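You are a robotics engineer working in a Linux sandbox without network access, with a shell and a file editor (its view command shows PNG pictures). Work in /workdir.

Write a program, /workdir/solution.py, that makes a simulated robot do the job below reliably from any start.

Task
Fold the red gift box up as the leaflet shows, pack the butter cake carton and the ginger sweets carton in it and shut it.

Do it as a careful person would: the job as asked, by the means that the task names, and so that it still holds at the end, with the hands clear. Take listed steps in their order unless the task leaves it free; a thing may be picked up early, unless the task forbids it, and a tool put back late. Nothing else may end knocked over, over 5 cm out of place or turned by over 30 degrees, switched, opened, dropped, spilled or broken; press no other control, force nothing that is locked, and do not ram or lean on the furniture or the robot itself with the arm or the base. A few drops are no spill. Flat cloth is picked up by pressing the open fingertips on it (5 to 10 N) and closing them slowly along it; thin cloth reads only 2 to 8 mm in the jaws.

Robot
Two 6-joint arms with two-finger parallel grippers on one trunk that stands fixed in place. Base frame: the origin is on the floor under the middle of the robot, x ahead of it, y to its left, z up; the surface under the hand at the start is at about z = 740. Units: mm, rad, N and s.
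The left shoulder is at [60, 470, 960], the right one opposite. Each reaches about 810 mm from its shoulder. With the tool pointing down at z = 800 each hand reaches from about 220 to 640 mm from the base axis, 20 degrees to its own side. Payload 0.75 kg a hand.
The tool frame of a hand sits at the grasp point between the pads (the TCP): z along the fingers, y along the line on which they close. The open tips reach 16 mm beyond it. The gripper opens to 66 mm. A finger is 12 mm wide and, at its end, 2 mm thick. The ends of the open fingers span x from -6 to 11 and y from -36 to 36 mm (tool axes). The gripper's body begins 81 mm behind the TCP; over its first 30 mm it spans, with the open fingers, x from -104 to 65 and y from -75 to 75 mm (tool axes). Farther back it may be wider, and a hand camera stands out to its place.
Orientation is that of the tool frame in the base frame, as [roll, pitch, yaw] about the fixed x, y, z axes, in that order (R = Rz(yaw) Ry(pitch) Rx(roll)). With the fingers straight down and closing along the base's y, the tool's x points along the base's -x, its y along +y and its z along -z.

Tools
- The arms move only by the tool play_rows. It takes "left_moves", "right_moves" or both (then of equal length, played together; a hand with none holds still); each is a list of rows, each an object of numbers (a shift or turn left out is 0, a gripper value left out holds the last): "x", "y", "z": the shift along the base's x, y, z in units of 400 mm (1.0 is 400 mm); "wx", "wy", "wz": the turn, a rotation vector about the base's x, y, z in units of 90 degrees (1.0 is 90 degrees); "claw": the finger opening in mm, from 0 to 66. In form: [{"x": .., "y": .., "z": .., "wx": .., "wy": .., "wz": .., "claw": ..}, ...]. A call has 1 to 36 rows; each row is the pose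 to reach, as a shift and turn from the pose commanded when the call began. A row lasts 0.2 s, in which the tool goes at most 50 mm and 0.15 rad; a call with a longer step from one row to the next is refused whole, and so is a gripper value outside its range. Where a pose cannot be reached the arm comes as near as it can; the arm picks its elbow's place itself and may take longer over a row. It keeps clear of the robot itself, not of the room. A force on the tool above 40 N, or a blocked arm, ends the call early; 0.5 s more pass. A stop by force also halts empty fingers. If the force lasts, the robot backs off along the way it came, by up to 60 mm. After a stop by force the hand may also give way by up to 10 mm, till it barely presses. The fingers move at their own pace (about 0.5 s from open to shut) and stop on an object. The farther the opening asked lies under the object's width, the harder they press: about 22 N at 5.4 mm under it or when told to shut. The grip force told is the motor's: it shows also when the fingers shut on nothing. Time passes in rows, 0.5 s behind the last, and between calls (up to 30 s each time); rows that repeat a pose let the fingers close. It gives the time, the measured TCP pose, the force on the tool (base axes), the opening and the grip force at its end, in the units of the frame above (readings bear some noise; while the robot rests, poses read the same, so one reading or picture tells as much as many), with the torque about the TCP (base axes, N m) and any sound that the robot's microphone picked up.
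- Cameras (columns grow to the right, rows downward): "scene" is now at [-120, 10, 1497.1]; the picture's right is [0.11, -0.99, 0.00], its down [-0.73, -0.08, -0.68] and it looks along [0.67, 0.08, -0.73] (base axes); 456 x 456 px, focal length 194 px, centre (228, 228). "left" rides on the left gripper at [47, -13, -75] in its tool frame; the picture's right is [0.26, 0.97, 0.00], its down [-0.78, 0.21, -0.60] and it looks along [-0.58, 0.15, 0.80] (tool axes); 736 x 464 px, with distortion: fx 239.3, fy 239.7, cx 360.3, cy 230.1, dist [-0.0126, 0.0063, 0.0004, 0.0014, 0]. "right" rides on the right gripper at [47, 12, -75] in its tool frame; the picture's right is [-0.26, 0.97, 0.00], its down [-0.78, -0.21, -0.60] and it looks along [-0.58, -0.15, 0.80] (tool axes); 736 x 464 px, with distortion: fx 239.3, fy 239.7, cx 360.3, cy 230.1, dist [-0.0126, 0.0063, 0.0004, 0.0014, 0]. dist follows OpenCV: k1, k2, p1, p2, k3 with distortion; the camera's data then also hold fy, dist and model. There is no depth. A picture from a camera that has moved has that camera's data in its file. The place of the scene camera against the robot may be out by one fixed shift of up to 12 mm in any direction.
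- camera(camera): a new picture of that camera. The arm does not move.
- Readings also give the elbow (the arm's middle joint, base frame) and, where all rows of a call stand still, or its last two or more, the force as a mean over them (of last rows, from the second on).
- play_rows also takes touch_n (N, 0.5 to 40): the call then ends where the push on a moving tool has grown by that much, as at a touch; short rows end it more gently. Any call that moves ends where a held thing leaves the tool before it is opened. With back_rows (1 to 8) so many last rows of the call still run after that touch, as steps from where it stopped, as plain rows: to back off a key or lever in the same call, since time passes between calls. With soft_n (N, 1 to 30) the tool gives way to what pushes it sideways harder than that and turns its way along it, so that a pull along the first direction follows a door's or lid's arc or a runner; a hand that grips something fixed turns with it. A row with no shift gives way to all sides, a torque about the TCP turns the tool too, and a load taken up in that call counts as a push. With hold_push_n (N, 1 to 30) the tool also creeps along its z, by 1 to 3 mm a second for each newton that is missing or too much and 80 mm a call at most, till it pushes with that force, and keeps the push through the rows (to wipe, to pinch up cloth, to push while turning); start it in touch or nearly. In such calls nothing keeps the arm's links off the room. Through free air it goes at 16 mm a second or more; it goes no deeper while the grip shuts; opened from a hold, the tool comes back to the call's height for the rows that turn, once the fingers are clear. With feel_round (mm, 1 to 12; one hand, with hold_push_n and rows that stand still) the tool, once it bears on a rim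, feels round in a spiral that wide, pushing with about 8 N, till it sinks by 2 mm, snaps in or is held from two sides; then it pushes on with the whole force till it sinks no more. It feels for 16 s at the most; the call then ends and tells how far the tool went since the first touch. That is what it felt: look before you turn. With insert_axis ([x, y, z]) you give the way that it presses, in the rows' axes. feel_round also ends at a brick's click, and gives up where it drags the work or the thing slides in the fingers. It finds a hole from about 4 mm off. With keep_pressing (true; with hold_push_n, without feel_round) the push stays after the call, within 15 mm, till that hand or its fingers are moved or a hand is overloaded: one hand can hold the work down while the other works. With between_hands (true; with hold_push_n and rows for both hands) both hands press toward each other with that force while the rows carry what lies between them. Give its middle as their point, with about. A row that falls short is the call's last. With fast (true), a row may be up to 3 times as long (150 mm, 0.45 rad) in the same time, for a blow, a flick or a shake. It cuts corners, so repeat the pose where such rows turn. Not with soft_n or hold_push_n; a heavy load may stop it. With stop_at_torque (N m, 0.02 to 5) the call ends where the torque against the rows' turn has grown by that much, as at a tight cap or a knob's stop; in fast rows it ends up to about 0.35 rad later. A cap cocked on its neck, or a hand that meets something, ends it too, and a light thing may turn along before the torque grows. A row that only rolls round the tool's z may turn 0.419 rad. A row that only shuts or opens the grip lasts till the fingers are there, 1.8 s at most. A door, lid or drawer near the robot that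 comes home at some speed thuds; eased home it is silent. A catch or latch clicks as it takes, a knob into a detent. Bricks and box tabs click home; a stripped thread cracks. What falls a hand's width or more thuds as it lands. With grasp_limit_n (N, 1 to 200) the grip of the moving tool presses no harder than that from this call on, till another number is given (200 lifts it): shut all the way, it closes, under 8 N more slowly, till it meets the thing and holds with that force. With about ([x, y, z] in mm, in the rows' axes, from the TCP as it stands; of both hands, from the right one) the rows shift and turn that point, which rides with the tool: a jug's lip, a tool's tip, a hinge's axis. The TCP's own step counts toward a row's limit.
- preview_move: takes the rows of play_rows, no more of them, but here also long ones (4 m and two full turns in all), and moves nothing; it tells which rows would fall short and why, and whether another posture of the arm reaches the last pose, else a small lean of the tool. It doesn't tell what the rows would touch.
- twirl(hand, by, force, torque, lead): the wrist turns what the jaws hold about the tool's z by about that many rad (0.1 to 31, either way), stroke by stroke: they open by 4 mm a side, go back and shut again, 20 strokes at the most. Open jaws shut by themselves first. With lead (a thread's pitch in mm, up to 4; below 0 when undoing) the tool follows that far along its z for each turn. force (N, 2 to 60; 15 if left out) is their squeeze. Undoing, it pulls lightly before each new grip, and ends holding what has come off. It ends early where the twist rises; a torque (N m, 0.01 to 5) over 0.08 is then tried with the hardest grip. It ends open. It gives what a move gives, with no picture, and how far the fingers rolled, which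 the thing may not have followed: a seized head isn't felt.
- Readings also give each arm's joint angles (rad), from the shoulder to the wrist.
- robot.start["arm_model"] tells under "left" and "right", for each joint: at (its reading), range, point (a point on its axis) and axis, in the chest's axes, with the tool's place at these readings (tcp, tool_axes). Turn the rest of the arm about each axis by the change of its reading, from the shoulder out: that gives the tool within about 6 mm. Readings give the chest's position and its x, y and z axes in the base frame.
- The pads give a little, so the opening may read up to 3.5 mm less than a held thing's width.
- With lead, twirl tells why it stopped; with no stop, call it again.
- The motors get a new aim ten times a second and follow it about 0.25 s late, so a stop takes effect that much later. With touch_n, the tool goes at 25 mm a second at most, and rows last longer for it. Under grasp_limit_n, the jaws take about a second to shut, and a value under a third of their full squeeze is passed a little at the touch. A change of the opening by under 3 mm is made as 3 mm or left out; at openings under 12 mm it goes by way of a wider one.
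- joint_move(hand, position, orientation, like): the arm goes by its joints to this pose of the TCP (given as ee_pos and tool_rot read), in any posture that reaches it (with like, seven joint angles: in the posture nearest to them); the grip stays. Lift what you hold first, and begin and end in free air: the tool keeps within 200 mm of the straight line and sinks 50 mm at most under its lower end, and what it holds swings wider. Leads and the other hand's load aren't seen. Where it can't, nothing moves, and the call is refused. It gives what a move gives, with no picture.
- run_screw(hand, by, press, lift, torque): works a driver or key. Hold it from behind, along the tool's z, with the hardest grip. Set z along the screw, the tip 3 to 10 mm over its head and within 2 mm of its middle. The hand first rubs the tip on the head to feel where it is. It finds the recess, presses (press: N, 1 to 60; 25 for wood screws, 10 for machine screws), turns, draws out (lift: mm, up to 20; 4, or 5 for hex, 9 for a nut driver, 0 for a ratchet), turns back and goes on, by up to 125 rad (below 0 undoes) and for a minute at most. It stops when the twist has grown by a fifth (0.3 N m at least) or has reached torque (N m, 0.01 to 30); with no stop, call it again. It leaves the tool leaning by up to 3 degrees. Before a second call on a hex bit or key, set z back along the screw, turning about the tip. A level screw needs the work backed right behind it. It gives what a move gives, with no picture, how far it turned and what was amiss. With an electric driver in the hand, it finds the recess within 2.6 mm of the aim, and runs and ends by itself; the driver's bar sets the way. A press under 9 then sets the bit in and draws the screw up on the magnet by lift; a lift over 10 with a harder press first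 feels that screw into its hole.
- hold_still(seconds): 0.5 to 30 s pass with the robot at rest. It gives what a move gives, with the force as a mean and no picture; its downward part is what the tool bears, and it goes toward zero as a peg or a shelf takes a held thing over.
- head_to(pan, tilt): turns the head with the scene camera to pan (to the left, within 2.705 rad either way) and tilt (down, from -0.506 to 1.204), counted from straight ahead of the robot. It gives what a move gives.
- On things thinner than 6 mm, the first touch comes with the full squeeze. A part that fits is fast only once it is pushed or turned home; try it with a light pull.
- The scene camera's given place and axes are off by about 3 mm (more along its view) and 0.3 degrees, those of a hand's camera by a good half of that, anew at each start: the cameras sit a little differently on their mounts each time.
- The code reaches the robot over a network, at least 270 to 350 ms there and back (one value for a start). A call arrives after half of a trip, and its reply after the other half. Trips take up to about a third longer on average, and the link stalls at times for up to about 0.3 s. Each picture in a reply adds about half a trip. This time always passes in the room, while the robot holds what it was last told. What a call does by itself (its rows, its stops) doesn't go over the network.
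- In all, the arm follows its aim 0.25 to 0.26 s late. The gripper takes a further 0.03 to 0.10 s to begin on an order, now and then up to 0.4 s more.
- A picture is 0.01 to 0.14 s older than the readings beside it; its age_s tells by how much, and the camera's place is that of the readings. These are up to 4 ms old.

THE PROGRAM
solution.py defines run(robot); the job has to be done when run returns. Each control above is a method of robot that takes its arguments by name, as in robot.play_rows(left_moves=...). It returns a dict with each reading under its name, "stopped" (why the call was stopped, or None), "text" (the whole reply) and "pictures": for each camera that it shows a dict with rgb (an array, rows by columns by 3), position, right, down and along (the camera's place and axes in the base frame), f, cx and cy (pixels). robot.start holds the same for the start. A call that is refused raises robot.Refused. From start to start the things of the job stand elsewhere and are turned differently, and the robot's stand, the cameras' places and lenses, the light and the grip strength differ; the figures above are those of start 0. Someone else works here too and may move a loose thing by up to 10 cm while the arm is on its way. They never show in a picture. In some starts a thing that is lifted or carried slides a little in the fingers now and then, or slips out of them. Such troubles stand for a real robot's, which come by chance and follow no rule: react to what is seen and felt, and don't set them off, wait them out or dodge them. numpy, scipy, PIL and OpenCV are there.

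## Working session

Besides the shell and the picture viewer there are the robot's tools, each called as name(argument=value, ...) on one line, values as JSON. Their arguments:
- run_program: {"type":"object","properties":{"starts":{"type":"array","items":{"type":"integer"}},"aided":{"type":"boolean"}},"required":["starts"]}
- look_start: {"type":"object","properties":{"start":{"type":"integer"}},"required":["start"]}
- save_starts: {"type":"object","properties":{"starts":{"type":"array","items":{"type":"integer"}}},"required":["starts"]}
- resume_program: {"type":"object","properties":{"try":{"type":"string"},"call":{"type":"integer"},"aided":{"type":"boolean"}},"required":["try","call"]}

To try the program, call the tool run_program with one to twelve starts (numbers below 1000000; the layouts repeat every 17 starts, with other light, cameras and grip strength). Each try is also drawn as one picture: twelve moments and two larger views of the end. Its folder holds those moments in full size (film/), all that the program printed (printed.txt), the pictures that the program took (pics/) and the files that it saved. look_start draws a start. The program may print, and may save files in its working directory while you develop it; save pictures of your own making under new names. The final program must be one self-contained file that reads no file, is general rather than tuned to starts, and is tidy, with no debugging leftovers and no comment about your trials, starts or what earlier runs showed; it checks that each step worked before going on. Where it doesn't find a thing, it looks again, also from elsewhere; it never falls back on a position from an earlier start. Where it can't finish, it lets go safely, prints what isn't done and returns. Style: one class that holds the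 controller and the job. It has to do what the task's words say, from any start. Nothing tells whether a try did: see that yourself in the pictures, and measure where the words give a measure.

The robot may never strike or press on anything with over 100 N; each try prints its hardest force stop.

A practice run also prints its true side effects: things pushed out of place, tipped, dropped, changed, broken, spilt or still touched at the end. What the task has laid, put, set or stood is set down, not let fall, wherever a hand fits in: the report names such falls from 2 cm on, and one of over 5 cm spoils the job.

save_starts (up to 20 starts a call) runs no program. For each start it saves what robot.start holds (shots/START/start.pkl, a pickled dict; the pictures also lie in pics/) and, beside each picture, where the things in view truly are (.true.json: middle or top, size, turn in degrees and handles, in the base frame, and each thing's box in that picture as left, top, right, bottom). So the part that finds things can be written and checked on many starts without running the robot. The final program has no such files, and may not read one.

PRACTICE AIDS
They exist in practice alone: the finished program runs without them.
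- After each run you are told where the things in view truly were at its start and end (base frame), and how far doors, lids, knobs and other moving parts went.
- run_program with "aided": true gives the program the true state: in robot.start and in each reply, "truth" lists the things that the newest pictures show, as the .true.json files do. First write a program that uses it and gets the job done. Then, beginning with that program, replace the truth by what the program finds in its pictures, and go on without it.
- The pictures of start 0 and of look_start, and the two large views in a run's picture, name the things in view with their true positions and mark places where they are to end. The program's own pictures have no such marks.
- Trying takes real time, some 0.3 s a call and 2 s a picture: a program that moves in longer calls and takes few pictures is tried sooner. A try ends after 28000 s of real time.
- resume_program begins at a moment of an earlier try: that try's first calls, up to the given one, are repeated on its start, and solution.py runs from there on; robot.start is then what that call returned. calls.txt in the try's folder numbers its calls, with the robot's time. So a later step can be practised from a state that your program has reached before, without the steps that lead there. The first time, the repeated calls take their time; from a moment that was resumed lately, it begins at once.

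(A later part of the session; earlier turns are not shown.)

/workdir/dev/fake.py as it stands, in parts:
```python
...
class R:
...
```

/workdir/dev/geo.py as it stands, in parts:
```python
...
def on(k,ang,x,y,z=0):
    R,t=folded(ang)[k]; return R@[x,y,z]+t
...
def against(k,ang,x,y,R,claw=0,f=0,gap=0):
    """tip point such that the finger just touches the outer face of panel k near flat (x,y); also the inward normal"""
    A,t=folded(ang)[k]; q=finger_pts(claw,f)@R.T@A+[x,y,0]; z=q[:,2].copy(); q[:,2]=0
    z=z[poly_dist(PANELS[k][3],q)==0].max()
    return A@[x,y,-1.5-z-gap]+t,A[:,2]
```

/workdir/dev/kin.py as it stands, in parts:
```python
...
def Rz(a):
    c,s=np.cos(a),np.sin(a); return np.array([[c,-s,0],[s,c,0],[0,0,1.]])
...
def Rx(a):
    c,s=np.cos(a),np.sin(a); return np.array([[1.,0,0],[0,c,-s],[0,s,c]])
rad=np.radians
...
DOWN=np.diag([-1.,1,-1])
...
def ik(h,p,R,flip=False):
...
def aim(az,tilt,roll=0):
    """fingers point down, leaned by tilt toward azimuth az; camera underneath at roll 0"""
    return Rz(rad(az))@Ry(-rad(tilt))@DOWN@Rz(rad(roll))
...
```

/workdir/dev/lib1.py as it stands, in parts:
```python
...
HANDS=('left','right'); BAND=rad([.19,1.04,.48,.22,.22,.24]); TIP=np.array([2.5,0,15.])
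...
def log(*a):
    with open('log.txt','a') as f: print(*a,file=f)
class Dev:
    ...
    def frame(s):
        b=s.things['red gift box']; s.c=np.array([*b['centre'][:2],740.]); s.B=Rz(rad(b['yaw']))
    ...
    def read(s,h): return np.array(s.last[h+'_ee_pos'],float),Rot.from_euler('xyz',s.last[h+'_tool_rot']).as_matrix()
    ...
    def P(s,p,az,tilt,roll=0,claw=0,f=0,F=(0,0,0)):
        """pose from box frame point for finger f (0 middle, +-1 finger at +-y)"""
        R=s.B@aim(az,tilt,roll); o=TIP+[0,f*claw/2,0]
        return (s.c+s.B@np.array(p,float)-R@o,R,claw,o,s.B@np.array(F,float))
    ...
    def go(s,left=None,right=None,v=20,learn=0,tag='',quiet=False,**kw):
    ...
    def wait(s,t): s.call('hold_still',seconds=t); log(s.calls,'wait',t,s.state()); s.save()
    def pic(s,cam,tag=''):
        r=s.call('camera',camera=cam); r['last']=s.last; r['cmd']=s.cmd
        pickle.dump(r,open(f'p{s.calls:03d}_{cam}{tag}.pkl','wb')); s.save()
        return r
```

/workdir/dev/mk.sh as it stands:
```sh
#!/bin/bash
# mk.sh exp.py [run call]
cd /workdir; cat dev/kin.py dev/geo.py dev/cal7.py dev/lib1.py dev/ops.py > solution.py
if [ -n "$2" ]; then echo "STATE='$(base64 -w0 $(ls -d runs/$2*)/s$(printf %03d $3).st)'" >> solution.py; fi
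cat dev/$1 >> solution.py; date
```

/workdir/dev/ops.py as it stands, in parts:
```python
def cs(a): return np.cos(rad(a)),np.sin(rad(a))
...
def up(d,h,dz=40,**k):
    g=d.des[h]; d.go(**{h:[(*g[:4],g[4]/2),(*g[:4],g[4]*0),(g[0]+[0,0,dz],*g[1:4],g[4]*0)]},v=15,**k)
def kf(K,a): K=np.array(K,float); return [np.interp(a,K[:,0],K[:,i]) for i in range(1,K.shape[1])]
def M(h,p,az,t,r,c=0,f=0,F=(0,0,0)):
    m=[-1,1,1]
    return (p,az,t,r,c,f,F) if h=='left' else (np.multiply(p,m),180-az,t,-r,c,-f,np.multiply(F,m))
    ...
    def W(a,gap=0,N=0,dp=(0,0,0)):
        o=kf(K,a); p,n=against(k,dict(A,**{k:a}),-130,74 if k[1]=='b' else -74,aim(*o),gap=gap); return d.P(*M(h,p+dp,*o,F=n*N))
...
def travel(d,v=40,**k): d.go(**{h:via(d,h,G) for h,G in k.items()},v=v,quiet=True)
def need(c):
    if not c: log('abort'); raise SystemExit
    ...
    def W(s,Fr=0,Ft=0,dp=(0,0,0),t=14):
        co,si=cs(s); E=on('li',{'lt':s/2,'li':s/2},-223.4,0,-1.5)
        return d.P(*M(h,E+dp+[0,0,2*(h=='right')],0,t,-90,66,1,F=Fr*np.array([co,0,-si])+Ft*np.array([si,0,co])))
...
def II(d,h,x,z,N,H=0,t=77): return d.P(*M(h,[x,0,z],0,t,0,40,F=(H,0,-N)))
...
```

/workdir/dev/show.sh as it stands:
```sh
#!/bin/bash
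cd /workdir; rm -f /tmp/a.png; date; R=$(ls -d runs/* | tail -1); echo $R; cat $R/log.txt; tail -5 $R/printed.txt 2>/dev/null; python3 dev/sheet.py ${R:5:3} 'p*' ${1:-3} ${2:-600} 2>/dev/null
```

```bash
cd /workdir
cat >> dev/ops.py <<'E'
def pack(d,h,name,z0):
    t=d.things[name]; c=np.array(t['centre']); H=t['size'][2]; dz=3*(h=='right')
    Rp=d.B@Rx(rad(7))@aim(*M(h,[0,0,0],0,0,0)[1:4])
    Rg=min((Rz(rad(t['yaw']+a))@DOWN for a in(0,180)),key=lambda R:abs(ik(h,c,R)[5]))
    G=lambda z,cl:(np.r_[c[:2],740+H-11+z+dz]-Rg@TIP,Rg,cl,TIP,np.zeros(3))
    Q=lambda y,z,cl:(d.c+d.B@[0,y,z+H-11+dz]-Rp@TIP,Rp,cl,TIP,np.zeros(3))
    travel(d,**{h:[G(120,66)]}); d.go(**{h:[G(30,66)]},quiet=True); d.go(**{h:[G(0,66)]},v=8,tag='down')
    d.go(**{h:[G(0,0)]*6},grasp_limit_n=6,tag='grip'); log(d.last[h+'_gripper_width'],d.last[h+'_gripper_force'])
    d.go(**{h:[G(90,0)]},tag='lift'); travel(d,25,**{h:[Q(-25,85,0)]}); d.frame()
    d.go(**{h:[Q(-3,72,0),Q(4,z0+20,0)]},v=10,tag='in'); d.go(**{h:[Q(6,z0+3,0)]},v=4,tag='set'); log(d.things[name])
    d.go(**{h:[Q(6,z0+3,54)]*3},tag='open'); d.go(**{h:[Q(2,z0+30,54),Q(-3,72,40),Q(-25,85,40)]},v=12,tag='out'); log(d.things[name])
E
cat > dev/e37.py <<'E'
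def run(robot):
    d=Dev(robot); P=d.P; d.frame()
    I=lambda *a:II(d,'right',*a)
    d.go(right=[I(-78,72,4,0,70),I(-78,70,14,0,70)],v=4,tag='ridge')
    up(d,'right',60,quiet=True); up(d,'left',60,quiet=True)
    travel(d,right=[P([250,0,130],180,20,0,66)],left=[P([-250,0,130],0,20,0,66)])
    pack(d,'left','butter cake carton',3); travel(d,left=[P([-250,-20,130],0,20,0,66)])
    pack(d,'right','ginger sweets carton',23); travel(d,right=[P([250,-20,130],180,20,0,66)]); d.pic('scene'); d.pic('left'); d.pic('right')
E
dev/mk.sh e37.py 059 209; python3 dev/fake.py | tail -3
```

```text
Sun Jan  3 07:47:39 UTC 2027
ok []
```

resume_program(try="059_start7", call=209, aided=true)

```text
start 7: the program crashed; ended at 562 s after 22 calls; force stops 0; side effects: month sweets is still touched; picture: runs/060_start7/film.png
truly, at the start (base frame, mm): red gift box middle [339.0, 1.0, 741.0], turned -92.0 degrees; butter cake carton middle [371.0, 411.0, 750.0], turned -48.0 degrees; red gift box inside top [343.0, 1.0, 743.0], turned -92.0 degrees; ginger sweets carton middle [403.0, -257.0, 749.0], turned -180.0 degrees; red gift box right outer wall middle [334.0, -124.0, 741.0], turned to -0.0 degrees (shut 90.0, open 0.0); red gift box right wall top middle [333.0, -158.0, 741.0], turned to 0.0 degrees (shut 90.0, open 0.0); red gift box right back ear middle [421.0, -117.0, 741.0], turned to 0.0 degrees (shut 90.0, open 0.0); red gift box right front ear middle [248.0, -110.0, 741.0], turned to -0.0 degrees (shut 90.0, open 0.0); red gift box right inner wall middle [331.0, -193.0, 741.0], turned to 0.0 degrees (shut 90.0, open 0.0); red gift box back wall middle [427.0, -2.0, 741.0], turned to -0.0 degrees (shut 90.0, open 0.0); red gift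 box front wall middle [251.0, 5.0, 741.0], turned to 0.0 degrees (shut 90.0, open 0.0); red gift box left outer wall middle [344.0, 126.0, 741.0], turned to -0.0 degrees (shut 90.0, open 0.0); red gift box left wall top middle [345.0, 161.0, 741.0], turned to 0.0 degrees (shut 90.0, open 0.0); red gift box left inner wall middle [346.0, 195.0, 741.0], turned to 0.0 degrees (shut 90.0, open 0.0); red gift box left front ear middle [257.0, 120.0, 741.0], turned to -0.0 degrees (shut 90.0, open 0.0); red gift box right lid wing middle [510.0, -111.0, 741.0], turned to 0.0 degrees (shut 90.0, open 0.0)
truly, at the end (base frame, mm): red gift box middle [395.0, 35.0, 741.0], turned -98.0 degrees; butter cake carton middle [401.0, 32.0, 753.0], turned -99.0 degrees; red gift box inside top [399.0, 35.0, 743.0], turned -98.0 degrees; ginger sweets carton middle [398.0, 34.0, 789.0], turned -100.0 degrees; red gift box back wall middle [451.0, 27.0, 773.0], turned to 89.8 degrees (shut 90.0, open 0.0); red gift box front wall middle [339.0, 44.0, 773.0], turned to 89.4 degrees (shut 90.0, open 0.0); red gift box right inner wall middle [383.0, -50.0, 773.0], turned to 86.4 degrees (shut 90.0, open 0.0); red gift box right wall top middle [382.0, -54.0, 804.0], turned to 93.0 degrees (shut 90.0, open 0.0); red gift box lid middle [467.0, 25.0, 857.0], turned to -16.7 degrees (shut 90.0, open 0.0); red gift box left inner wall middle [408.0, 121.0, 773.0], turned to 85.6 degrees (shut 90.0, open 0.0); red gift box left wall top middle [408.0, 125.0, 804.0], turned to 93.7 degrees (shut 90.0, open 0.0); red gift box right outer wall middle [382.0, -57.0, 773.0], turned to 89.6 degrees (shut 90.0, open 0.0); red gift box right back ear middle [413.0, -58.0, 772.0], turned to 89.5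 degrees (shut 90.0, open 0.0); red gift box right front ear middle [351.0, -49.0, 772.0], turned to 89.5 degrees (shut 90.0, open 0.0); red gift box left outer wall middle [409.0, 128.0, 773.0], turned to 89.6 degrees (shut 90.0, open 0.0); red gift box left back ear middle [440.0, 120.0, 772.0], turned to 89.5 degrees (shut 90.0, open 0.0)
truly, parts that move: red gift box right outer wall turns from 90 (shut) to 0 (open) degrees: -0 at the start, -0 to 90.7 on the way, 89.6 at the end; red gift box right wall top turns from 90 (shut) to 0 (open) degrees: 0 at the start, -0.9 to 98.7 on the way, 93 at the end; red gift box right back ear turns from 90 (shut) to 0 (open) degrees: 0 at the start, 0 to 99.1 on the way, 89.5 at the end; red gift box right front ear turns from 90 (shut) to 0 (open) degrees: -0 at the start, -0 to 99 on the way, 89.5 at the end; red gift box right inner wall turns from 90 (shut) to 0 (open) degrees: 0 at the start, 0 to 110.2 on the way, 86.4 at the end; red gift box back wall turns from 90 (shut) to 0 (open) degrees: -0 at the start, -0 to 91 on the way, 89.8 at the end; red gift box front wall turns from 90 (shut) to 0 (open) degrees: 0 at the start, 0 to 89.4 on the way, 89.4 at the end; red gift box left outer wall turns from 90 (shut) to 0 (open) degrees: -0 at the start, -0 to 89.6 on the way, 89.6 at the end
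Traceback (most recent call last):
  File "solution.py", line 347, in run
    pack(d,'right','ginger sweets carton',23); travel(d,right=[P([250,-20,130],180,20,0,66)]); d.pic('scene'); d.pic('left'); d.pic('right')
    ~~~~^^^^^^^^^^^^^^^^^^^^^^^^^^^^^^^^^^^^^
  File "solution.py", line 337, in pack
    d.go(**{h:[Q(-3,72,0),Q(4,z0+20,0)]},v=10,tag='in'); d.go(**{h:[Q(6,z0+3,0)]},v=4,tag='set'); log(d.things[name])
    ~~~~^^^^^^^^^^^^^^^^^^^^^^^^^^^^^^^^^^^^^^^^^^^^^^^
  File "solution.py", line 214, in go
    p,R=s.true(h); d=s.des[h]; o=d[3] if len(d)>3 else TIP
        ~~~~~~^^^
  File "solution.py", line 160, in true
    a=s.joints(h); return fk(h,a+s.err(h,a))
  File "solution.py", line 154, in joints
    def joints(s,h): return s.near(h,*s.read(h),signed(h,s.last[h+'_joint angles']))
                            ~~~~~~^^^^^^^^^^^^^^^^^^^^^^^^^^^^^^^^^^^^^^^^^^^^^^^^^^
  File "solution.py", line 151, in near
    assert c[0] is not None and wdist(h,p,R)<602,('reach',h,p,wdist(h,p,R))
           ^^^^^^^^^^^^^^^^^^^^^^^^^^^^^^^^^^^^^
AssertionError: ('reach', 'right', array([399.7,  27.3, 797.6]), np.float64(602.5574497347346))
```

```bash
cd /workdir; dev/show.sh | cut -c1-190
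```

```text
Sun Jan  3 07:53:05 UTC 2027
runs/060_start7
210 ridge R [78.2 -0.6 73.8] e [ 0.2 -0.6  3.8] F [ 18 -10  30] | [0 0 1] -100 t0 ro=90 rt=94 ri=86
216 down L [-368.5  -87.1    9.2] e [-1.9 -1.2  0.2] F [0 4 4] | [-1  0  1] -100 t0 lt=94 ro=90 rt=93
217 grip L [-368.4  -88.     7.8] e [-1.7 -2.  -1.2] F [-1  5  5] | [-1  0  1] -100 t0 
47.0 3.9
218 lift L [-368.5  -84.6  100.3] e [-1.9  1.4  1.3] F [ 0  0 -8] | [-1  0  1] -100 t0 
220 in L [-1.4  3.7 29.6] e [-1.4 -0.3 -2.4] F [-10 -12   2] | [0 0 1] -100 t0 
221 set L [-0.   7.3 14.3] e [-0.   1.3 -0.7] F [ -8 -10   4] | [1 1 2] -100 t0 B=90
{'name': 'butter cake carton', 'centre': [399.0, 30.0, 756.0], 'size': [110.0, 48.0, 20.0], 'yaw': -100.0, 'tilt': 7, 'foot_top_z': [744.0, 769.0]}
222 open L [-0.8  6.5 14.3] e [-0.8  0.5 -0.7] F [-1 -2  1] | [1 2 1] -100 t0 
223 out L [ -1.  -26.2  88.7] e [-1.  -1.2 -5.3] F [12 11 -3] | [1 2 1] -100 t0 
{'name': 'butter cake carton', 'centre': [399.0, 31.0, 753.0], 'size': [110.0, 48.0, 20.0], 'yaw': -100.0, 'tilt': 0, 'foot_top_z': [743.0, 763.0]}
227 down R [288.3  62.3   8.9] e [ 1.6  0.6 -1.1] F [-3  3  5] | [1 2 1] -100 t0 
228 grip R [289.   61.7   7.4] e [ 2.4  0.  -2.6] F [-4  3  4] | [1 2 1] -100 t0 
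47.5 3.9
229 lift R [287.7  63.2  99.1] e [ 1.   1.5 -0.9] F [ 1 -2 -7] | [1 2 1] -100 t0 
                            ~~~~~~^^^^^^^^^^^^^^^^^^^^^^^^^^^^^^^^^^^^^^^^^^^^^^^^^^
  File "solution.py", line 151, in near
    assert c[0] is not None and wdist(h,p,R)<602,('reach',h,p,wdist(h,p,R))
           ^^^^^^^^^^^^^^^^^^^^^^^^^^^^^^^^^^^^^
AssertionError: ('reach', 'right', array([399.7,  27.3, 797.6]), np.float64(602.5574497347346))
```

View /tmp/a.png

```text
The path /tmp/a.png does not exist. Please provide a valid path.
```

```bash
cd /workdir
sed -i 's/wdist(h,p,R)<602/wdist(h,p,R)<605.5/' dev/lib1.py
cat >> dev/ops.py <<'E'
def ridge(d,h,N=13,y=-15):
    I=lambda x,z,N=0,t=70:d.P(*M(h,[x,y,z],0,t,0,56,F=(0,0,-N)))
    travel(d,**{h:[I(-120,120,0,60)]}); d.go(**{h:[I(-78,85)]},quiet=True); d.go(**{h:[I(-78,72,4),I(-78,70,N),I(-78,70,N)]},v=4,tag='ridge')
def TP(d,h,L,T,x,c,r=24,N=0):
    p=on('T',{'B':90,'L':L,'T':T},x,229.6+r); return d.P(*M(h,p,0,90,L+T,c,F=(0,0,-N)))
def tuck(d,h,top=135):
    go=lambda w,**kw:d.go(**{h:w},**kw); L=d.ang['L']; W=lambda T,x,c:TP(d,h,L,T,x,c)
    travel(d,**{h:[W(0,-150,50)]}); go([W(0,-55,50)],tag='at'); go([W(0,-55,0)]*5,grasp_limit_n=200,tag='pinch')
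    go([W(T,-55,0) for T in range(10,91,10)],v=10,tag=90); go([W(T,-55,0) for T in(100,110,120,top)],v=10,tag=top)
    go([W(T,-55,0) for T in range(120,69,-10)]+[W(70,-55,20)]*3+[W(70,-160,20)],v=12,tag='off')
def WP(d,h,L,w,r=42,gap=0,N=0,c=None,dp=(0,0,0)):
    A={'B':90,'L':L,'lw':w}; c=min(r*cs(w)[1]+8,66) if c is None else c
    p,n=against('lw',A,-82-r,183,aim(0,90,L),c,-1,gap); return d.P(*M(h,p+dp,0,90,L,c,-1,F=n*N))
def wing(d,h):
    go=lambda w,**kw:d.go(**{h:w},**kw); L=d.ang['L']; W=lambda *a,**k:WP(d,h,L,*a,**k)
    travel(d,**{h:[W(0,gap=12,dp=(-60,0,0))]}); go([W(0,gap=12)],tag='at')
    go([W(a,N=1) for a in range(0,91,15)],v=9,tag=90)
    go([W(a,38,N=1) for a in range(105,166,15)],v=7,tag=165)
    go([W(172,36,c=0)]*5,grasp_limit_n=10,tag='pinch'); log(d.last[h+'_gripper_width'])
    go([W(a,38) for a in range(160,89,-15)]+[W(90,38,dp=(-70,0,0))],v=12,tag='off')
E
cat > dev/e38.py <<'E'
def run(robot):
    d=Dev(robot); P=d.P; d.frame(); h='right'
    Rp=d.B@Rx(rad(7))@aim(180,6,0); Q=lambda y,z,cl:(d.c+d.B@[0,y,z+10]-Rp@TIP,Rp,cl,TIP,np.zeros(3))
    d.go(right=[Q(-3,76,0),Q(4,46,0),Q(6,30,0)],v=8,tag='set'); d.go(right=[Q(6,30,54)]*3+[Q(-3,72,54),Q(-25,85,40)],v=12,tag='out'); log(d.things['ginger sweets carton'])
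    ridge(d,'right',10); ridge(d,'left',10); c0=d.c.copy(); y0=d.things['red gift box']['yaw']; W={h:[] for h in HANDS}
    for f in np.linspace(0,1,8):
        d.c=c0*(1-f)+f*np.array([367,-3,740]); d.B=Rz(rad(y0*(1-f)-90*f))
        for h in HANDS: W[h].append(P(*M(h,[-78,-15,70],0,70,0,56,F=(0,0,-8))))
    d.go(**W,v=8,tag='drag'); d.frame(); log(d.c); up(d,'left',60,quiet=True); up(d,'right',30,quiet=True); d.frame(); ridge(d,'right')
    tuck(d,'left'); d.pic('scene'); d.frame(); wing(d,'left'); d.pic('scene'); d.pic('left')
    up(d,'right',60,quiet=True); d.frame(); ridge(d,'left',y=-22); wing(d,'right'); d.pic('scene'); d.pic('right')
E
dev/mk.sh e38.py 060 230; python3 dev/fake.py | tail -3
```

```text
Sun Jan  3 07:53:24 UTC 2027Traceback (most recent call last):
  File "/workdir/dev/fake.py", line 50, in <module>
    S.run(R()); print('ok',[l for l in open('log.txt') if 'fast' in l])
    ~~~~~^^^^^
  File "/workdir/solution.py", line 369, in run
    tuck(d,'left'); d.pic('scene'); d.frame(); wing(d,'left'); d.pic('scene'); d.pic('left')
    ~~~~^^^^^^^^^^
  File "/workdir/solution.py", line 347, in tuck
    go([W(T,-55,0) for T in range(10,91,10)],v=10,tag=90); go([W(T,-55,0) for T in(100,110,120,top)],v=10,tag=top)
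    ~~^^^^^^^^^^^^^^^^^^^^^^^^^^^^^^^^^^^^^^^^^^^^^^^^^^^
  File "/workdir/solution.py", line 345, in <lambda>
    go=lambda w,**kw:d.go(**{h:w},**kw); L=d.ang['L']; W=lambda T,x,c:TP(d,h,L,T,x,c)
                     ~~~~^^^^^^^^^^^^^^
  File "/workdir/solution.py", line 185, in go
    assert (q>LO).all() and (q<HI).all(),('limit',h,np.degrees(q))
           ^^^^^^^^^^^^^^^^^^^^^^^^^^^^^
AssertionError: ('limit', 'left', array([-21.9,  44.9,  87.3, -99.4,  79.7, 176.3]))
```

```bash
cd /workdir; sed -i 's/M(h,p,0,90,L+T,c,/M(h,p,0,90,L+T-180,c,/' dev/ops.py; dev/mk.sh e38.py 060 230; python3 dev/fake.py | tail -3
```

```text
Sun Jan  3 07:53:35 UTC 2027
ok []
```

resume_program(try="060_start7", call=230, aided=true)

```text
start 7: the program ran to its end; ended at 666 s after 42 calls; force stops 0; side effects: month box left roll is still touched; picture: runs/061_start7/film.png
truly, at the start (base frame, mm): red gift box middle [339.0, 1.0, 741.0], turned -92.0 degrees; butter cake carton middle [371.0, 411.0, 750.0], turned -48.0 degrees; red gift box inside top [343.0, 1.0, 743.0], turned -92.0 degrees; ginger sweets carton middle [403.0, -257.0, 749.0], turned -180.0 degrees; red gift box right outer wall middle [334.0, -124.0, 741.0], turned to -0.0 degrees (shut 90.0, open 0.0); red gift box right wall top middle [333.0, -158.0, 741.0], turned to 0.0 degrees (shut 90.0, open 0.0); red gift box right back ear middle [421.0, -117.0, 741.0], turned to 0.0 degrees (shut 90.0, open 0.0); red gift box right front ear middle [248.0, -110.0, 741.0], turned to -0.0 degrees (shut 90.0, open 0.0); red gift box right inner wall middle [331.0, -193.0, 741.0], turned to 0.0 degrees (shut 90.0, open 0.0); red gift box back wall middle [427.0, -2.0, 741.0],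 turned to -0.0 degrees (shut 90.0, open 0.0); red gift box front wall middle [251.0, 5.0, 741.0], turned to 0.0 degrees (shut 90.0, open 0.0); red gift box left outer wall middle [344.0, 126.0, 741.0], turned to -0.0 degrees (shut 90.0, open 0.0); red gift box left wall top middle [345.0, 161.0, 741.0], turned to 0.0 degrees (shut 90.0, open 0.0); red gift box left inner wall middle [346.0, 195.0, 741.0], turned to 0.0 degrees (shut 90.0, open 0.0); red gift box left front ear middle [257.0, 120.0, 741.0], turned to -0.0 degrees (shut 90.0, open 0.0); red gift box right lid wing middle [510.0, -111.0, 741.0], turned to 0.0 degrees (shut 90.0, open 0.0)
truly, at the end (base frame, mm): red gift box middle [384.0, 6.0, 741.0], turned -95.0 degrees; butter cake carton middle [389.0, 2.0, 753.0], turned -97.0 degrees; red gift box inside top [388.0, 6.0, 743.0], turned -95.0 degrees; ginger sweets carton middle [389.0, 6.0, 772.0], turned -94.0 degrees; red gift box left wall top middle [393.0, 95.0, 804.0], turned to 94.2 degrees (shut 90.0, open 0.0); red gift box left outer wall middle [393.0, 99.0, 773.0], turned to 90.4 degrees (shut 90.0, open 0.0); red gift box left inner wall middle [392.0, 92.0, 773.0], turned to 85.8 degrees (shut 90.0, open 0.0); red gift box left back ear middle [424.0, 92.0, 771.0], turned to 90.2 degrees (shut 90.0, open 0.0); red gift box left lid wing middle [439.0, 82.0, 864.0], turned to 91.9 degrees (shut 90.0, open 0.0); red gift box right lid wing middle [424.0, -80.0, 864.0], turned to 91.2 degrees (shut 90.0, open 0.0); red gift box front wall middle [328.0, 11.0, 773.0], turned to 89.5 degrees (shut 90.0, open 0.0); red gift box right wall top middle [376.0, -84.0, 804.0], turned to 94.0 degrees (shut 90.0, open 0.0); red gift box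 right back ear middle [407.0, -87.0, 771.0], turned to 89.5 degrees (shut 90.0, open 0.0); red gift box back wall middle [440.0, 1.0, 773.0], turned to 90.4 degrees (shut 90.0, open 0.0); red gift box right outer wall middle [375.0, -87.0, 773.0], turned to 89.6 degrees (shut 90.0, open 0.0); red gift box lid middle [454.0, -1.0, 858.0], turned to -14.9 degrees (shut 90.0, open 0.0)
truly, parts that move: red gift box right outer wall turns from 90 (shut) to 0 (open) degrees: -0 at the start, -0 to 90.5 on the way, 89.6 at the end; red gift box right wall top turns from 90 (shut) to 0 (open) degrees: 0 at the start, 0 to 94.9 on the way, 94 at the end; red gift box right back ear turns from 90 (shut) to 0 (open) degrees: 0 at the start, 0 to 89.5 on the way, 89.5 at the end; red gift box right front ear turns from 90 (shut) to 0 (open) degrees: -0 at the start, -0 to -0 on the way, -0 at the end; red gift box right inner wall turns from 90 (shut) to 0 (open) degrees: 0 at the start, 0 to 96.1 on the way, 85.3 at the end; red gift box back wall turns from 90 (shut) to 0 (open) degrees: -0 at the start, -0 to 90.7 on the way, 90.4 at the end; red gift box front wall turns from 90 (shut) to 0 (open) degrees: 0 at the start, 0 to 89.5 on the way, 89.5 at the end; red gift box left outer wall turns from 90 (shut) to 0 (open) degrees: -0 at the start, -0 to 90.4 on the way, 90.4 at the end
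```

```bash
cd /workdir; dev/show.sh | cut -c1-190
```

```text
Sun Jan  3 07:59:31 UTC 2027
runs/061_start7
231 set R [ 1.1  5.  35.9] e [ 1.1 -1.  -4.1] F [-5  1  4] | [0 0 1] -98 t0 
232 out R [  0.1 -25.4  86.6] e [ 0.1 -0.4 -8.4] F [-22  10  -4] | [0 0 1] -98 t0 
{'name': 'ginger sweets carton', 'centre': [401.0, 36.0, 772.0], 'size': [85.0, 48.0, 18.0], 'yaw': -97.0, 'tilt': 0, 'foot_top_z': [763.0, 781.0]}
235 ridge R [ 76.8 -14.8  73.7] e [-1.2  0.2  3.7] F [11 -6 26] | [-2  1  1] -98 t0 ro=90 rt=94
238 ridge L [-76.7 -16.7  69.9] e [ 1.3 -1.7 -0.1] F [ -7 -14  22] | [-2  1  1] -98 t0 lo=90
239 drag L [-81.8 -10.6  70.2] e [-3.8  4.4  0.2] F [ 0 10  4] R [ 75.9 -13.   75.4] e [-2.1  2.   5.4] F [-7  6  5] | [-10   7   1] -91 t0 ro=90 ri=85
[374.   7. 740.]
244 ridge R [ 77.3 -16.2  73.8] e [-0.7 -1.2  3.8] F [ 14 -13  32] | [0 1 1] -91 t0 lo=90 ro=90
247 at L [-54.8  92.2 191.9] e [ 0.2 -1.6 -1.4] F [ -6 -11   4] | [0 1 1] -91 t0 
248 pinch L [-54.1  93.4 191.2] e [ 0.9 -0.4 -2.1] F [-4 -4  3] | [0 1 1] -91 t0 L=-16
249 90 L [-54.   62.6 177.4] e [ 1.  -1.5  0.5] F [-1  1  6] | [-1  2  1] -91 t0 L=-14 T=86 lw=-9
250 135 L [-49.3  61.9 163.2] e [ 5.7 -4.2  4.5] F [ -1 -13  10] | [ 0 10  1] -96 t0 B=88 L=-3 T=121 ro=90 rt=95 lw=-25
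251 off L [-160.1   66.9  182.1] e [-0.1 -0.9 -2.3] F [ 3 10 -7] | [ 0 11  1] -96 t0 B=90 L=-11 T=62 lw=-10
254 at L [-123.7   86.8  121.3] e [ 0.3  0.1 -2. ] F [ -3 -11   5] | [0 0 1] -96 t0 
255 90 L [-83.1  27.  132.6] e [ 0.4 -0.5 -2.3] F [-5 -6 -1] | [ 0 -1  2] -96 t1 lw=90
256 165 L [-47.8  59.4 128. ] e [-2.1  1.7 -1. ] F [ -6 -12   6] | [0 0 1] -96 t0 L=-17 lw=160
257 pinch L [-47.1  62.6 124.1] e [-0.6  0.3 -4. ] F [ 4  9 -2] | [0 0 2] -96 t0 B=91 L=-11 lw=172
7.1
258 off L [-153.6   30.3  130.7] e [-0.1 -1.2 -3.4] F [ 3 10 -9] | [0 0 1] -96 t0 L=-14 lw=92
264 ridge L [-76.7 -23.7  70.7] e [ 1.3 -1.7  0.7] F [-7 -7 25] | [1 0 1] -95 t0 lo=90 rt=94
266 at R [124.5  89.1 120.1] e [ 0.5 -1.  -1.3] F [  4 -10   6] | [1 0 1] -95 t0 
267 90 R [ 83.9  31.  136.5] e [ 0.4 -0.7 -0. ] F [ 7 -7  7] | [1 0 1] -95 t0 L=-11 rw=89
268 165 R [ 47.8  63.7 127.3] e [ 2.1  2.2 -1.5] F [  8 -10   6] | [1 0 1] -95 t0 L=-18 rw=158
269 pinch R [ 47.4  66.6 124.3] e [ 0.8  0.5 -3.3] F [-5  8 -2] | [1 0 1] -95 t0 L=-10 rw=172
7.4
270 off R [153.2  34.3 134. ] e [-0.3 -1.3 -1.5] F [-4  8 -9] | [1 0 1] -95 t0 rw=91
```

View /tmp/a.png

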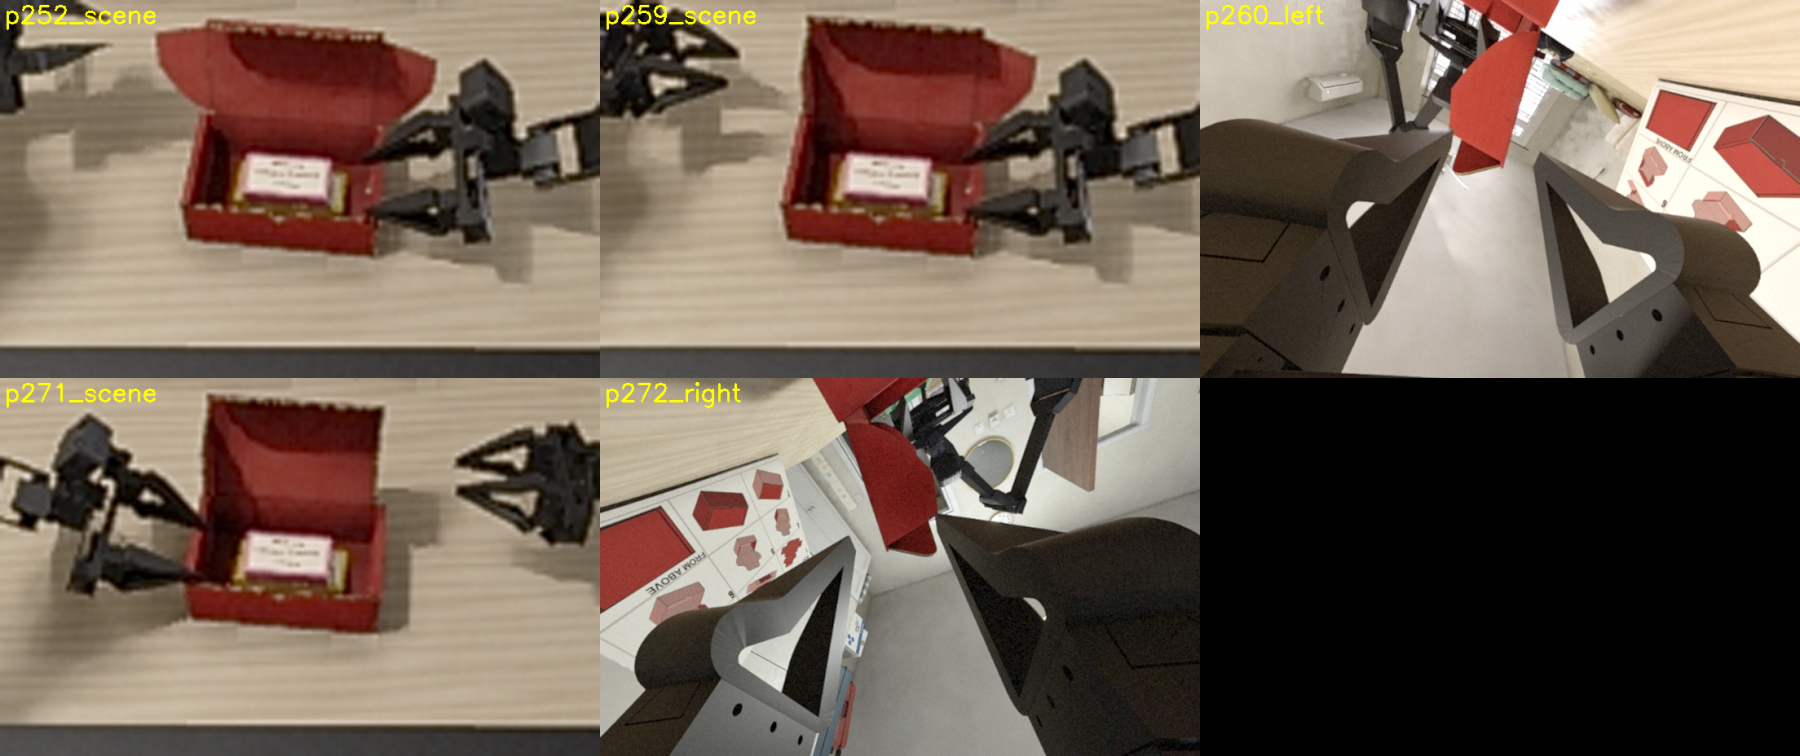

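```bash
cd /workdir
cat >> dev/ops.py <<'E'
def shut(d):
    def A(L,gap=0,N=0,dp=(0,0,0),a=None):
        a0,x,az,t=kf([(-15,98,66,195,80),(25,92,66,195,75),(55,60,55,190,55),(90,60,55,180,45)],L); a=a or a0
        p,n=against('L',{'B':90,'L':L},x,119.6+a,aim(az,t,0),gap=gap); return d.P(p+dp+[0,0,3],az,t,0,F=n*N)
    def B(L,T,r=42,gap=0,N=0,dp=(0,0,0)):
        p,n=against('T',{'B':90,'L':L,'T':T},-25,229.6+r,aim(40,65,0),gap=gap); return d.P(p+dp,40,65,0,F=n*N)
    L=d.ang['L']; T=d.ang['T']
    d.go(right=[A(L,12,dp=(70,0,0)),A(L,12)],quiet=True); d.go(right=[A(a,N=1) for a in(-10,0,10,20)],v=7,tag=20); d.go(right=A(28,N=1),v=5,tag=28)
    up(d,'left',15); d.go(left=d.P([-150,-50,110],0,65,0),quiet=True)
    d.go(right=[A(a,N=2) for a in(35,45,54)],v=7,tag=54); d.pic('scene')
    d.go(left=[B(54,T,gap=15,dp=(-50,-20,10)),B(54,T,gap=15)],quiet=True)
    d.go(left=[B(54,a,N=2) for a in(70,80,90,100)],v=6,tag=100); d.go(left=[B(54,a,N=3) for a in(110,118)],v=5,tag=118)
    d.go(right=[A(a,N=3) for a in(60,66,72)],v=3,tag=72); d.pic('scene')
    d.go(left=B(54,118,dp=(-20,-40,10)),tag='off'); d.go(right=[A(a,N=4) for a in(80,88)],v=3,tag=88)
    d.go(right=[A(90,N=8)]*2,v=3,tag=90); d.pic('scene')
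    Q=lambda z,N=0:d.P([-20,-46,z],20,45,0,F=(0,0,-N))
    d.go(left=[Q(110),Q(75)],quiet=True)
    for N in(4,9,15): d.go(left=[Q(69,N)]*2,v=3,tag=N)
    up(d,'right',60); up(d,'left',60); d.wait(3); d.pic('scene')
E
cat > dev/e39.py <<'E'
def run(robot):
    d=Dev(robot); P=d.P; d.frame()
    I=lambda z,N=0,y=-35,c=30:P([-79,y,z],0,70,0,c,F=(0,0,-N))
    d.go(left=[I(78,0,-22,56),I(78),I(70,13),I(70,13)],v=6,quiet=True)
    shut(d)
E
dev/mk.sh e39.py 061 272; python3 dev/fake.py | tail -3
```

```text
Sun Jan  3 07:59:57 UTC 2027Traceback (most recent call last):
  File "/workdir/dev/fake.py", line 50, in <module>
    S.run(R()); print('ok',[l for l in open('log.txt') if 'fast' in l])
    ~~~~~^^^^^
  File "/workdir/solution.py", line 383, in run
    shut(d)
    ~~~~^^^
  File "/workdir/solution.py", line 369, in shut
    d.go(left=[B(54,T,gap=15,dp=(-50,-20,10)),B(54,T,gap=15)],quiet=True)
    ~~~~^^^^^^^^^^^^^^^^^^^^^^^^^^^^^^^^^^^^^^^^^^^^^^^^^^^^^^^^^^^^^^^^^
  File "/workdir/solution.py", line 185, in go
    assert (q>LO).all() and (q<HI).all(),('limit',h,np.degrees(q))
           ^^^^^^^^^^^^^^^^^^^^^^^^^^^^^
AssertionError: ('limit', 'left', array([ -55.2,   12.1,  142.8, -173.3,   40. ,  176.9]))
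```

resume_program(try="061_start7", call=272, aided=true)

```text
start 7: the program crashed; ended at 682 s after 8 calls; force stops 0; side effects: month box lid is still touched; picture: runs/062_start7/film.png
truly, at the start (base frame, mm): red gift box middle [339.0, 1.0, 741.0], turned -92.0 degrees; butter cake carton middle [371.0, 411.0, 750.0], turned -48.0 degrees; red gift box inside top [343.0, 1.0, 743.0], turned -92.0 degrees; ginger sweets carton middle [403.0, -257.0, 749.0], turned -180.0 degrees; red gift box right outer wall middle [334.0, -124.0, 741.0], turned to -0.0 degrees (shut 90.0, open 0.0); red gift box right wall top middle [333.0, -158.0, 741.0], turned to 0.0 degrees (shut 90.0, open 0.0); red gift box right back ear middle [421.0, -117.0, 741.0], turned to 0.0 degrees (shut 90.0, open 0.0); red gift box right front ear middle [248.0, -110.0, 741.0], turned to -0.0 degrees (shut 90.0, open 0.0); red gift box right inner wall middle [331.0, -193.0, 741.0], turned to 0.0 degrees (shut 90.0, open 0.0); red gift box back wall middle [427.0, -2.0, 741.0], turned to -0.0 degrees (shut 90.0, open 0.0); red gift box front wall middle [251.0, 5.0, 741.0], turned to 0.0 degrees (shut 90.0, open 0.0); red gift box left outer wall middle [344.0, 126.0, 741.0], turned to -0.0 degrees (shut 90.0, open 0.0); red gift box left wall top middle [345.0, 161.0, 741.0], turned to 0.0 degrees (shut 90.0, open 0.0); red gift box left inner wall middle [346.0, 195.0, 741.0], turned to 0.0 degrees (shut 90.0, open 0.0); red gift box left front ear middle [257.0, 120.0, 741.0], turned to -0.0 degrees (shut 90.0, open 0.0); red gift box right lid wing middle [510.0, -111.0, 741.0], turned to 0.0 degrees (shut 90.0, open 0.0)
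truly, at the end (base frame, mm): red gift box middle [351.0, 11.0, 741.0], turned -107.0 degrees; butter cake carton middle [358.0, 6.0, 753.0], turned -107.0 degrees; red gift box inside top [355.0, 10.0, 743.0], turned -107.0 degrees; ginger sweets carton middle [358.0, 9.0, 772.0], turned -104.0 degrees; red gift box right lid wing middle [348.0, -73.0, 855.0], turned to 90.9 degrees (shut 90.0, open 0.0); red gift box lid middle [394.0, -2.0, 859.0], turned to 8.9 degrees (shut 90.0, open 0.0); red gift box right wall top middle [324.0, -75.0, 804.0], turned to 94.0 degrees (shut 90.0, open 0.0); red gift box right back ear middle [353.0, -84.0, 771.0], turned to 89.5 degrees (shut 90.0, open 0.0); red gift box left wall top middle [378.0, 98.0, 804.0], turned to 93.5 degrees (shut 90.0, open 0.0); red gift box back wall middle [404.0, -5.0, 773.0], turned to 91.2 degrees (shut 90.0, open 0.0); red gift box right inner wall middle [325.0, -71.0, 773.0], turned to 85.3 degrees (shut 90.0, open 0.0); red gift box tuck flap middle [360.0, 9.0, 921.0], turned to 61.7 degrees (shut 90.0, open 0.0); red gift box left lid wing middle [397.0, 82.0, 855.0], turned to 91.7 degrees (shut 90.0, open 0.0); red gift box right outer wall middle [323.0, -78.0, 773.0], turned to 89.6 degrees (shut 90.0, open 0.0); red gift box left outer wall middle [379.0, 101.0, 773.0], turned to 89.6 degrees (shut 90.0, open 0.0); red gift box left inner wall middle [376.0, 94.0, 773.0], turned to 85.9 degrees (shut 90.0, open 0.0)
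truly, parts that move: red gift box right outer wall turns from 90 (shut) to 0 (open) degrees: -0 at the start, -0 to 90.5 on the way, 89.6 at the end; red gift box right wall top turns from 90 (shut) to 0 (open) degrees: 0 at the start, 0 to 94.9 on the way, 94 at the end; red gift box right back ear turns from 90 (shut) to 0 (open) degrees: 0 at the start, 0 to 91 on the way, 89.5 at the end; red gift box right front ear turns from 90 (shut) to 0 (open) degrees: -0 at the start, -0 to 91 on the way, 89.5 at the end; red gift box right inner wall turns from 90 (shut) to 0 (open) degrees: 0 at the start, 0 to 86.4 on the way, 85.3 at the end; red gift box back wall turns from 90 (shut) to 0 (open) degrees: -0 at the start, -0 to 91.2 on the way, 91.2 at the end; red gift box front wall turns from 90 (shut) to 0 (open) degrees: 0 at the start, 0 to 89.5 on the way, 89.5 at the end; red gift box left outer wall turns from 90 (shut) to 0 (open) degrees: -0 at the start, -0 to 90.4 on the way, 89.6 at the end
Traceback (most recent call last):
  File "solution.py", line 383, in run
    shut(d)
    ~~~~^^^
  File "solution.py", line 369, in shut
    d.go(left=[B(54,T,gap=15,dp=(-50,-20,10)),B(54,T,gap=15)],quiet=True)
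    ~~~~^^^^^^^^^^^^^^^^^^^^^^^^^^^^^^^^^^^^^^^^^^^^^^^^^^^^^^^^^^^^^^^^^
  File "solution.py", line 185, in go
    assert (q>LO).all() and (q<HI).all(),('limit',h,np.degrees(q))
           ^^^^^^^^^^^^^^^^^^^^^^^^^^^^^
AssertionError: ('limit', 'left', array([ -55.2,   12.1,  142.8, -173.3,   40. ,  176.9]))
```

```bash
cd /workdir; dev/show.sh 4 400 | cut -c1-190
```

```text
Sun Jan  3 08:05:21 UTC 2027
runs/062_start7
275 20 R [ 66.3  30.4 152.9] e [ 0.3  0.5 -3.8] F [-6 13 -7] | [0 0 2] -95 t0 L=20
276 28 R [ 66.4  21.7 148.3] e [ 1.5  1.7 -0.4] F [-4 12 -5] | [0 0 2] -95 t0 L=26
277  L [-78.4 -38.2  82. ] e [ 0.6 -3.2 -3. ] F [ 3  8 -9] | [-2 -3  2] -96 t0 L=24 lo=90
279 54 R [ 55.2   7.7 105. ] e [-0.1 -2.8 -3.1] F [ 3 -1 -4] | [ -2 -33   1] -107 t0 L=9
    ~~~~^^^^^^^^^^^^^^^^^^^^^^^^^^^^^^^^^^^^^^^^^^^^^^^^^^^^^^^^^^^^^^^^^
  File "solution.py", line 185, in go
    assert (q>LO).all() and (q<HI).all(),('limit',h,np.degrees(q))
           ^^^^^^^^^^^^^^^^^^^^^^^^^^^^^
AssertionError: ('limit', 'left', array([ -55.2,   12.1,  142.8, -173.3,   40. ,  176.9]))
```

View /tmp/a.png

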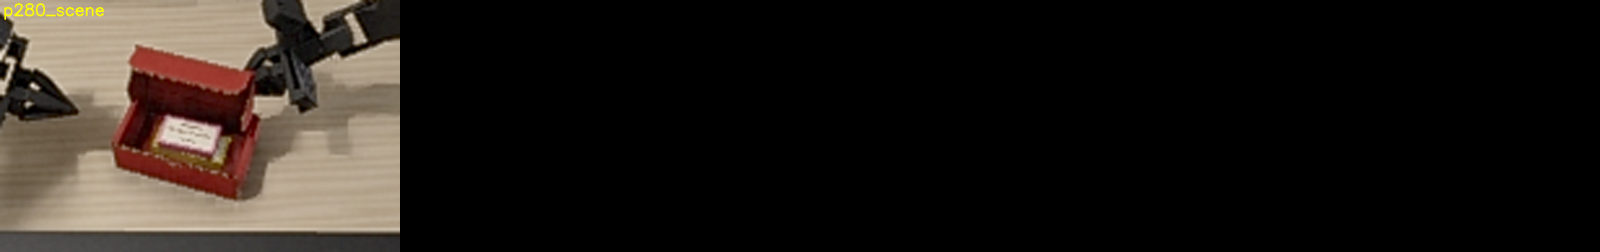

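```bash
cd /workdir
python3 - <<'E'
s=open('dev/ops.py').read()
a=s.index("def shut(")
s=s[:a]+'''def shut(d):
    def A(L,gap=0,N=0,dp=(0,0,0)):
        p,n=against('L',{'B':90,'L':L},-5,119.6+45,aim(-10,35,0),gap=gap); return d.P(p+dp,-10,35,0,F=n*N)
    def B(L,T,r=42,gap=0,N=0,dp=(0,0,0)):
        o=kf([(60,20,55,0),(118,38,68,0)],T)
        p,n=against('T',{'B':90,'L':L,'T':T},-15,229.6+r,aim(*o),gap=gap); return d.P(*M('right',p+dp,*o,F=n*N))
    def V(L,gap=0,N=0,dx=0):
        r=np.interp(L,[-15,52],[-45,-8]); R=Rx(rad(r))@aim(180,77,0)
        p=on('L',{'B':90,'L':L},62+dx,229.6)+Rx(rad(r))@[0,0,1+gap]
        return (d.c+d.B@p-d.B@R@TIP,d.B@R,24,TIP,np.array([0,0,-N]))
    L=d.ang['L']; T=d.ang['T']
    d.go(right=[V(L,18,dx=70),V(L,18)],quiet=True); d.go(right=[V(a,N=3) for a in(L,-5,5,15)],v=7,tag=15); d.go(right=V(26,N=3),v=5,tag=26)
    up(d,'left',15); d.go(left=d.P([-150,-30,110],0,55,0),quiet=True)
    d.go(right=[V(a,N=2) for a in(35,45,52)],v=7,tag=52); d.pic('scene'); need(d.ang['L']>40)
    d.go(left=[A(52,25,dp=(-110,10,20)),A(52,20)],quiet=True); d.go(left=[A(52,0,3)],v=5,tag='A')
    d.go(right=[V(52,25)],tag='V off'); travel(d,right=[B(52,T,gap=30)])
    d.go(right=[B(52,a,N=2) for a in(60,70,80,90,100)],v=6,tag=100); d.go(right=[B(52,a,N=3) for a in(110,118)],v=5,tag=118)
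    d.go(left=[A(a,N=6) for a in(60,66,74)],v=3,tag=74); d.pic('scene')
    d.go(right=B(52,118,dp=(20,-40,10)),tag='off'); d.go(left=[A(a,N=8) for a in(80,88)],v=3,tag=88)
    d.pic('scene')
    Q=lambda z,N=0:d.P([25,-46,z],170,55,0,F=(0,0,-N))
    d.go(right=[Q(100),Q(78)],quiet=True)
    for N in(4,9,15): d.go(right=[Q(71,N)]*2,v=3,tag=N)
    up(d,'left',60); up(d,'right',60); d.wait(3); d.pic('scene')
'''
open('dev/ops.py','w').write(s)
E
dev/mk.sh e39.py 061 272; python3 dev/fake.py | tail -3; sed -i 's/^def need(c):/def need(c):\n    if "fake" in __import__("sys").argv[0]: return/' dev/ops.py;  dev/mk.sh e39.py 061 272; python3 dev/fake.py | tail -3
```

```text
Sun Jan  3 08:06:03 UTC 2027
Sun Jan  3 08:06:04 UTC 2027Traceback (most recent call last):
  File "/workdir/dev/fake.py", line 50, in <module>
    S.run(R()); print('ok',[l for l in open('log.txt') if 'fast' in l])
    ~~~~~^^^^^
  File "/workdir/solution.py", line 389, in run
    shut(d)
    ~~~~^^^
  File "/workdir/solution.py", line 376, in shut
    d.go(right=[B(52,a,N=2) for a in(60,70,80,90,100)],v=6,tag=100); d.go(right=[B(52,a,N=3) for a in(110,118)],v=5,tag=118)
    ~~~~^^^^^^^^^^^^^^^^^^^^^^^^^^^^^^^^^^^^^^^^^^^^^^^^^^^^^^^^^^^
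  File "/workdir/solution.py", line 185, in go
    assert (q>LO).all() and (q<HI).all(),('limit',h,np.degrees(q))
           ^^^^^^^^^^^^^^^^^^^^^^^^^^^^^
AssertionError: ('limit', 'right', array([  61.2,   23. ,  120. ,  178.3,   20.3, -178.8]))
```

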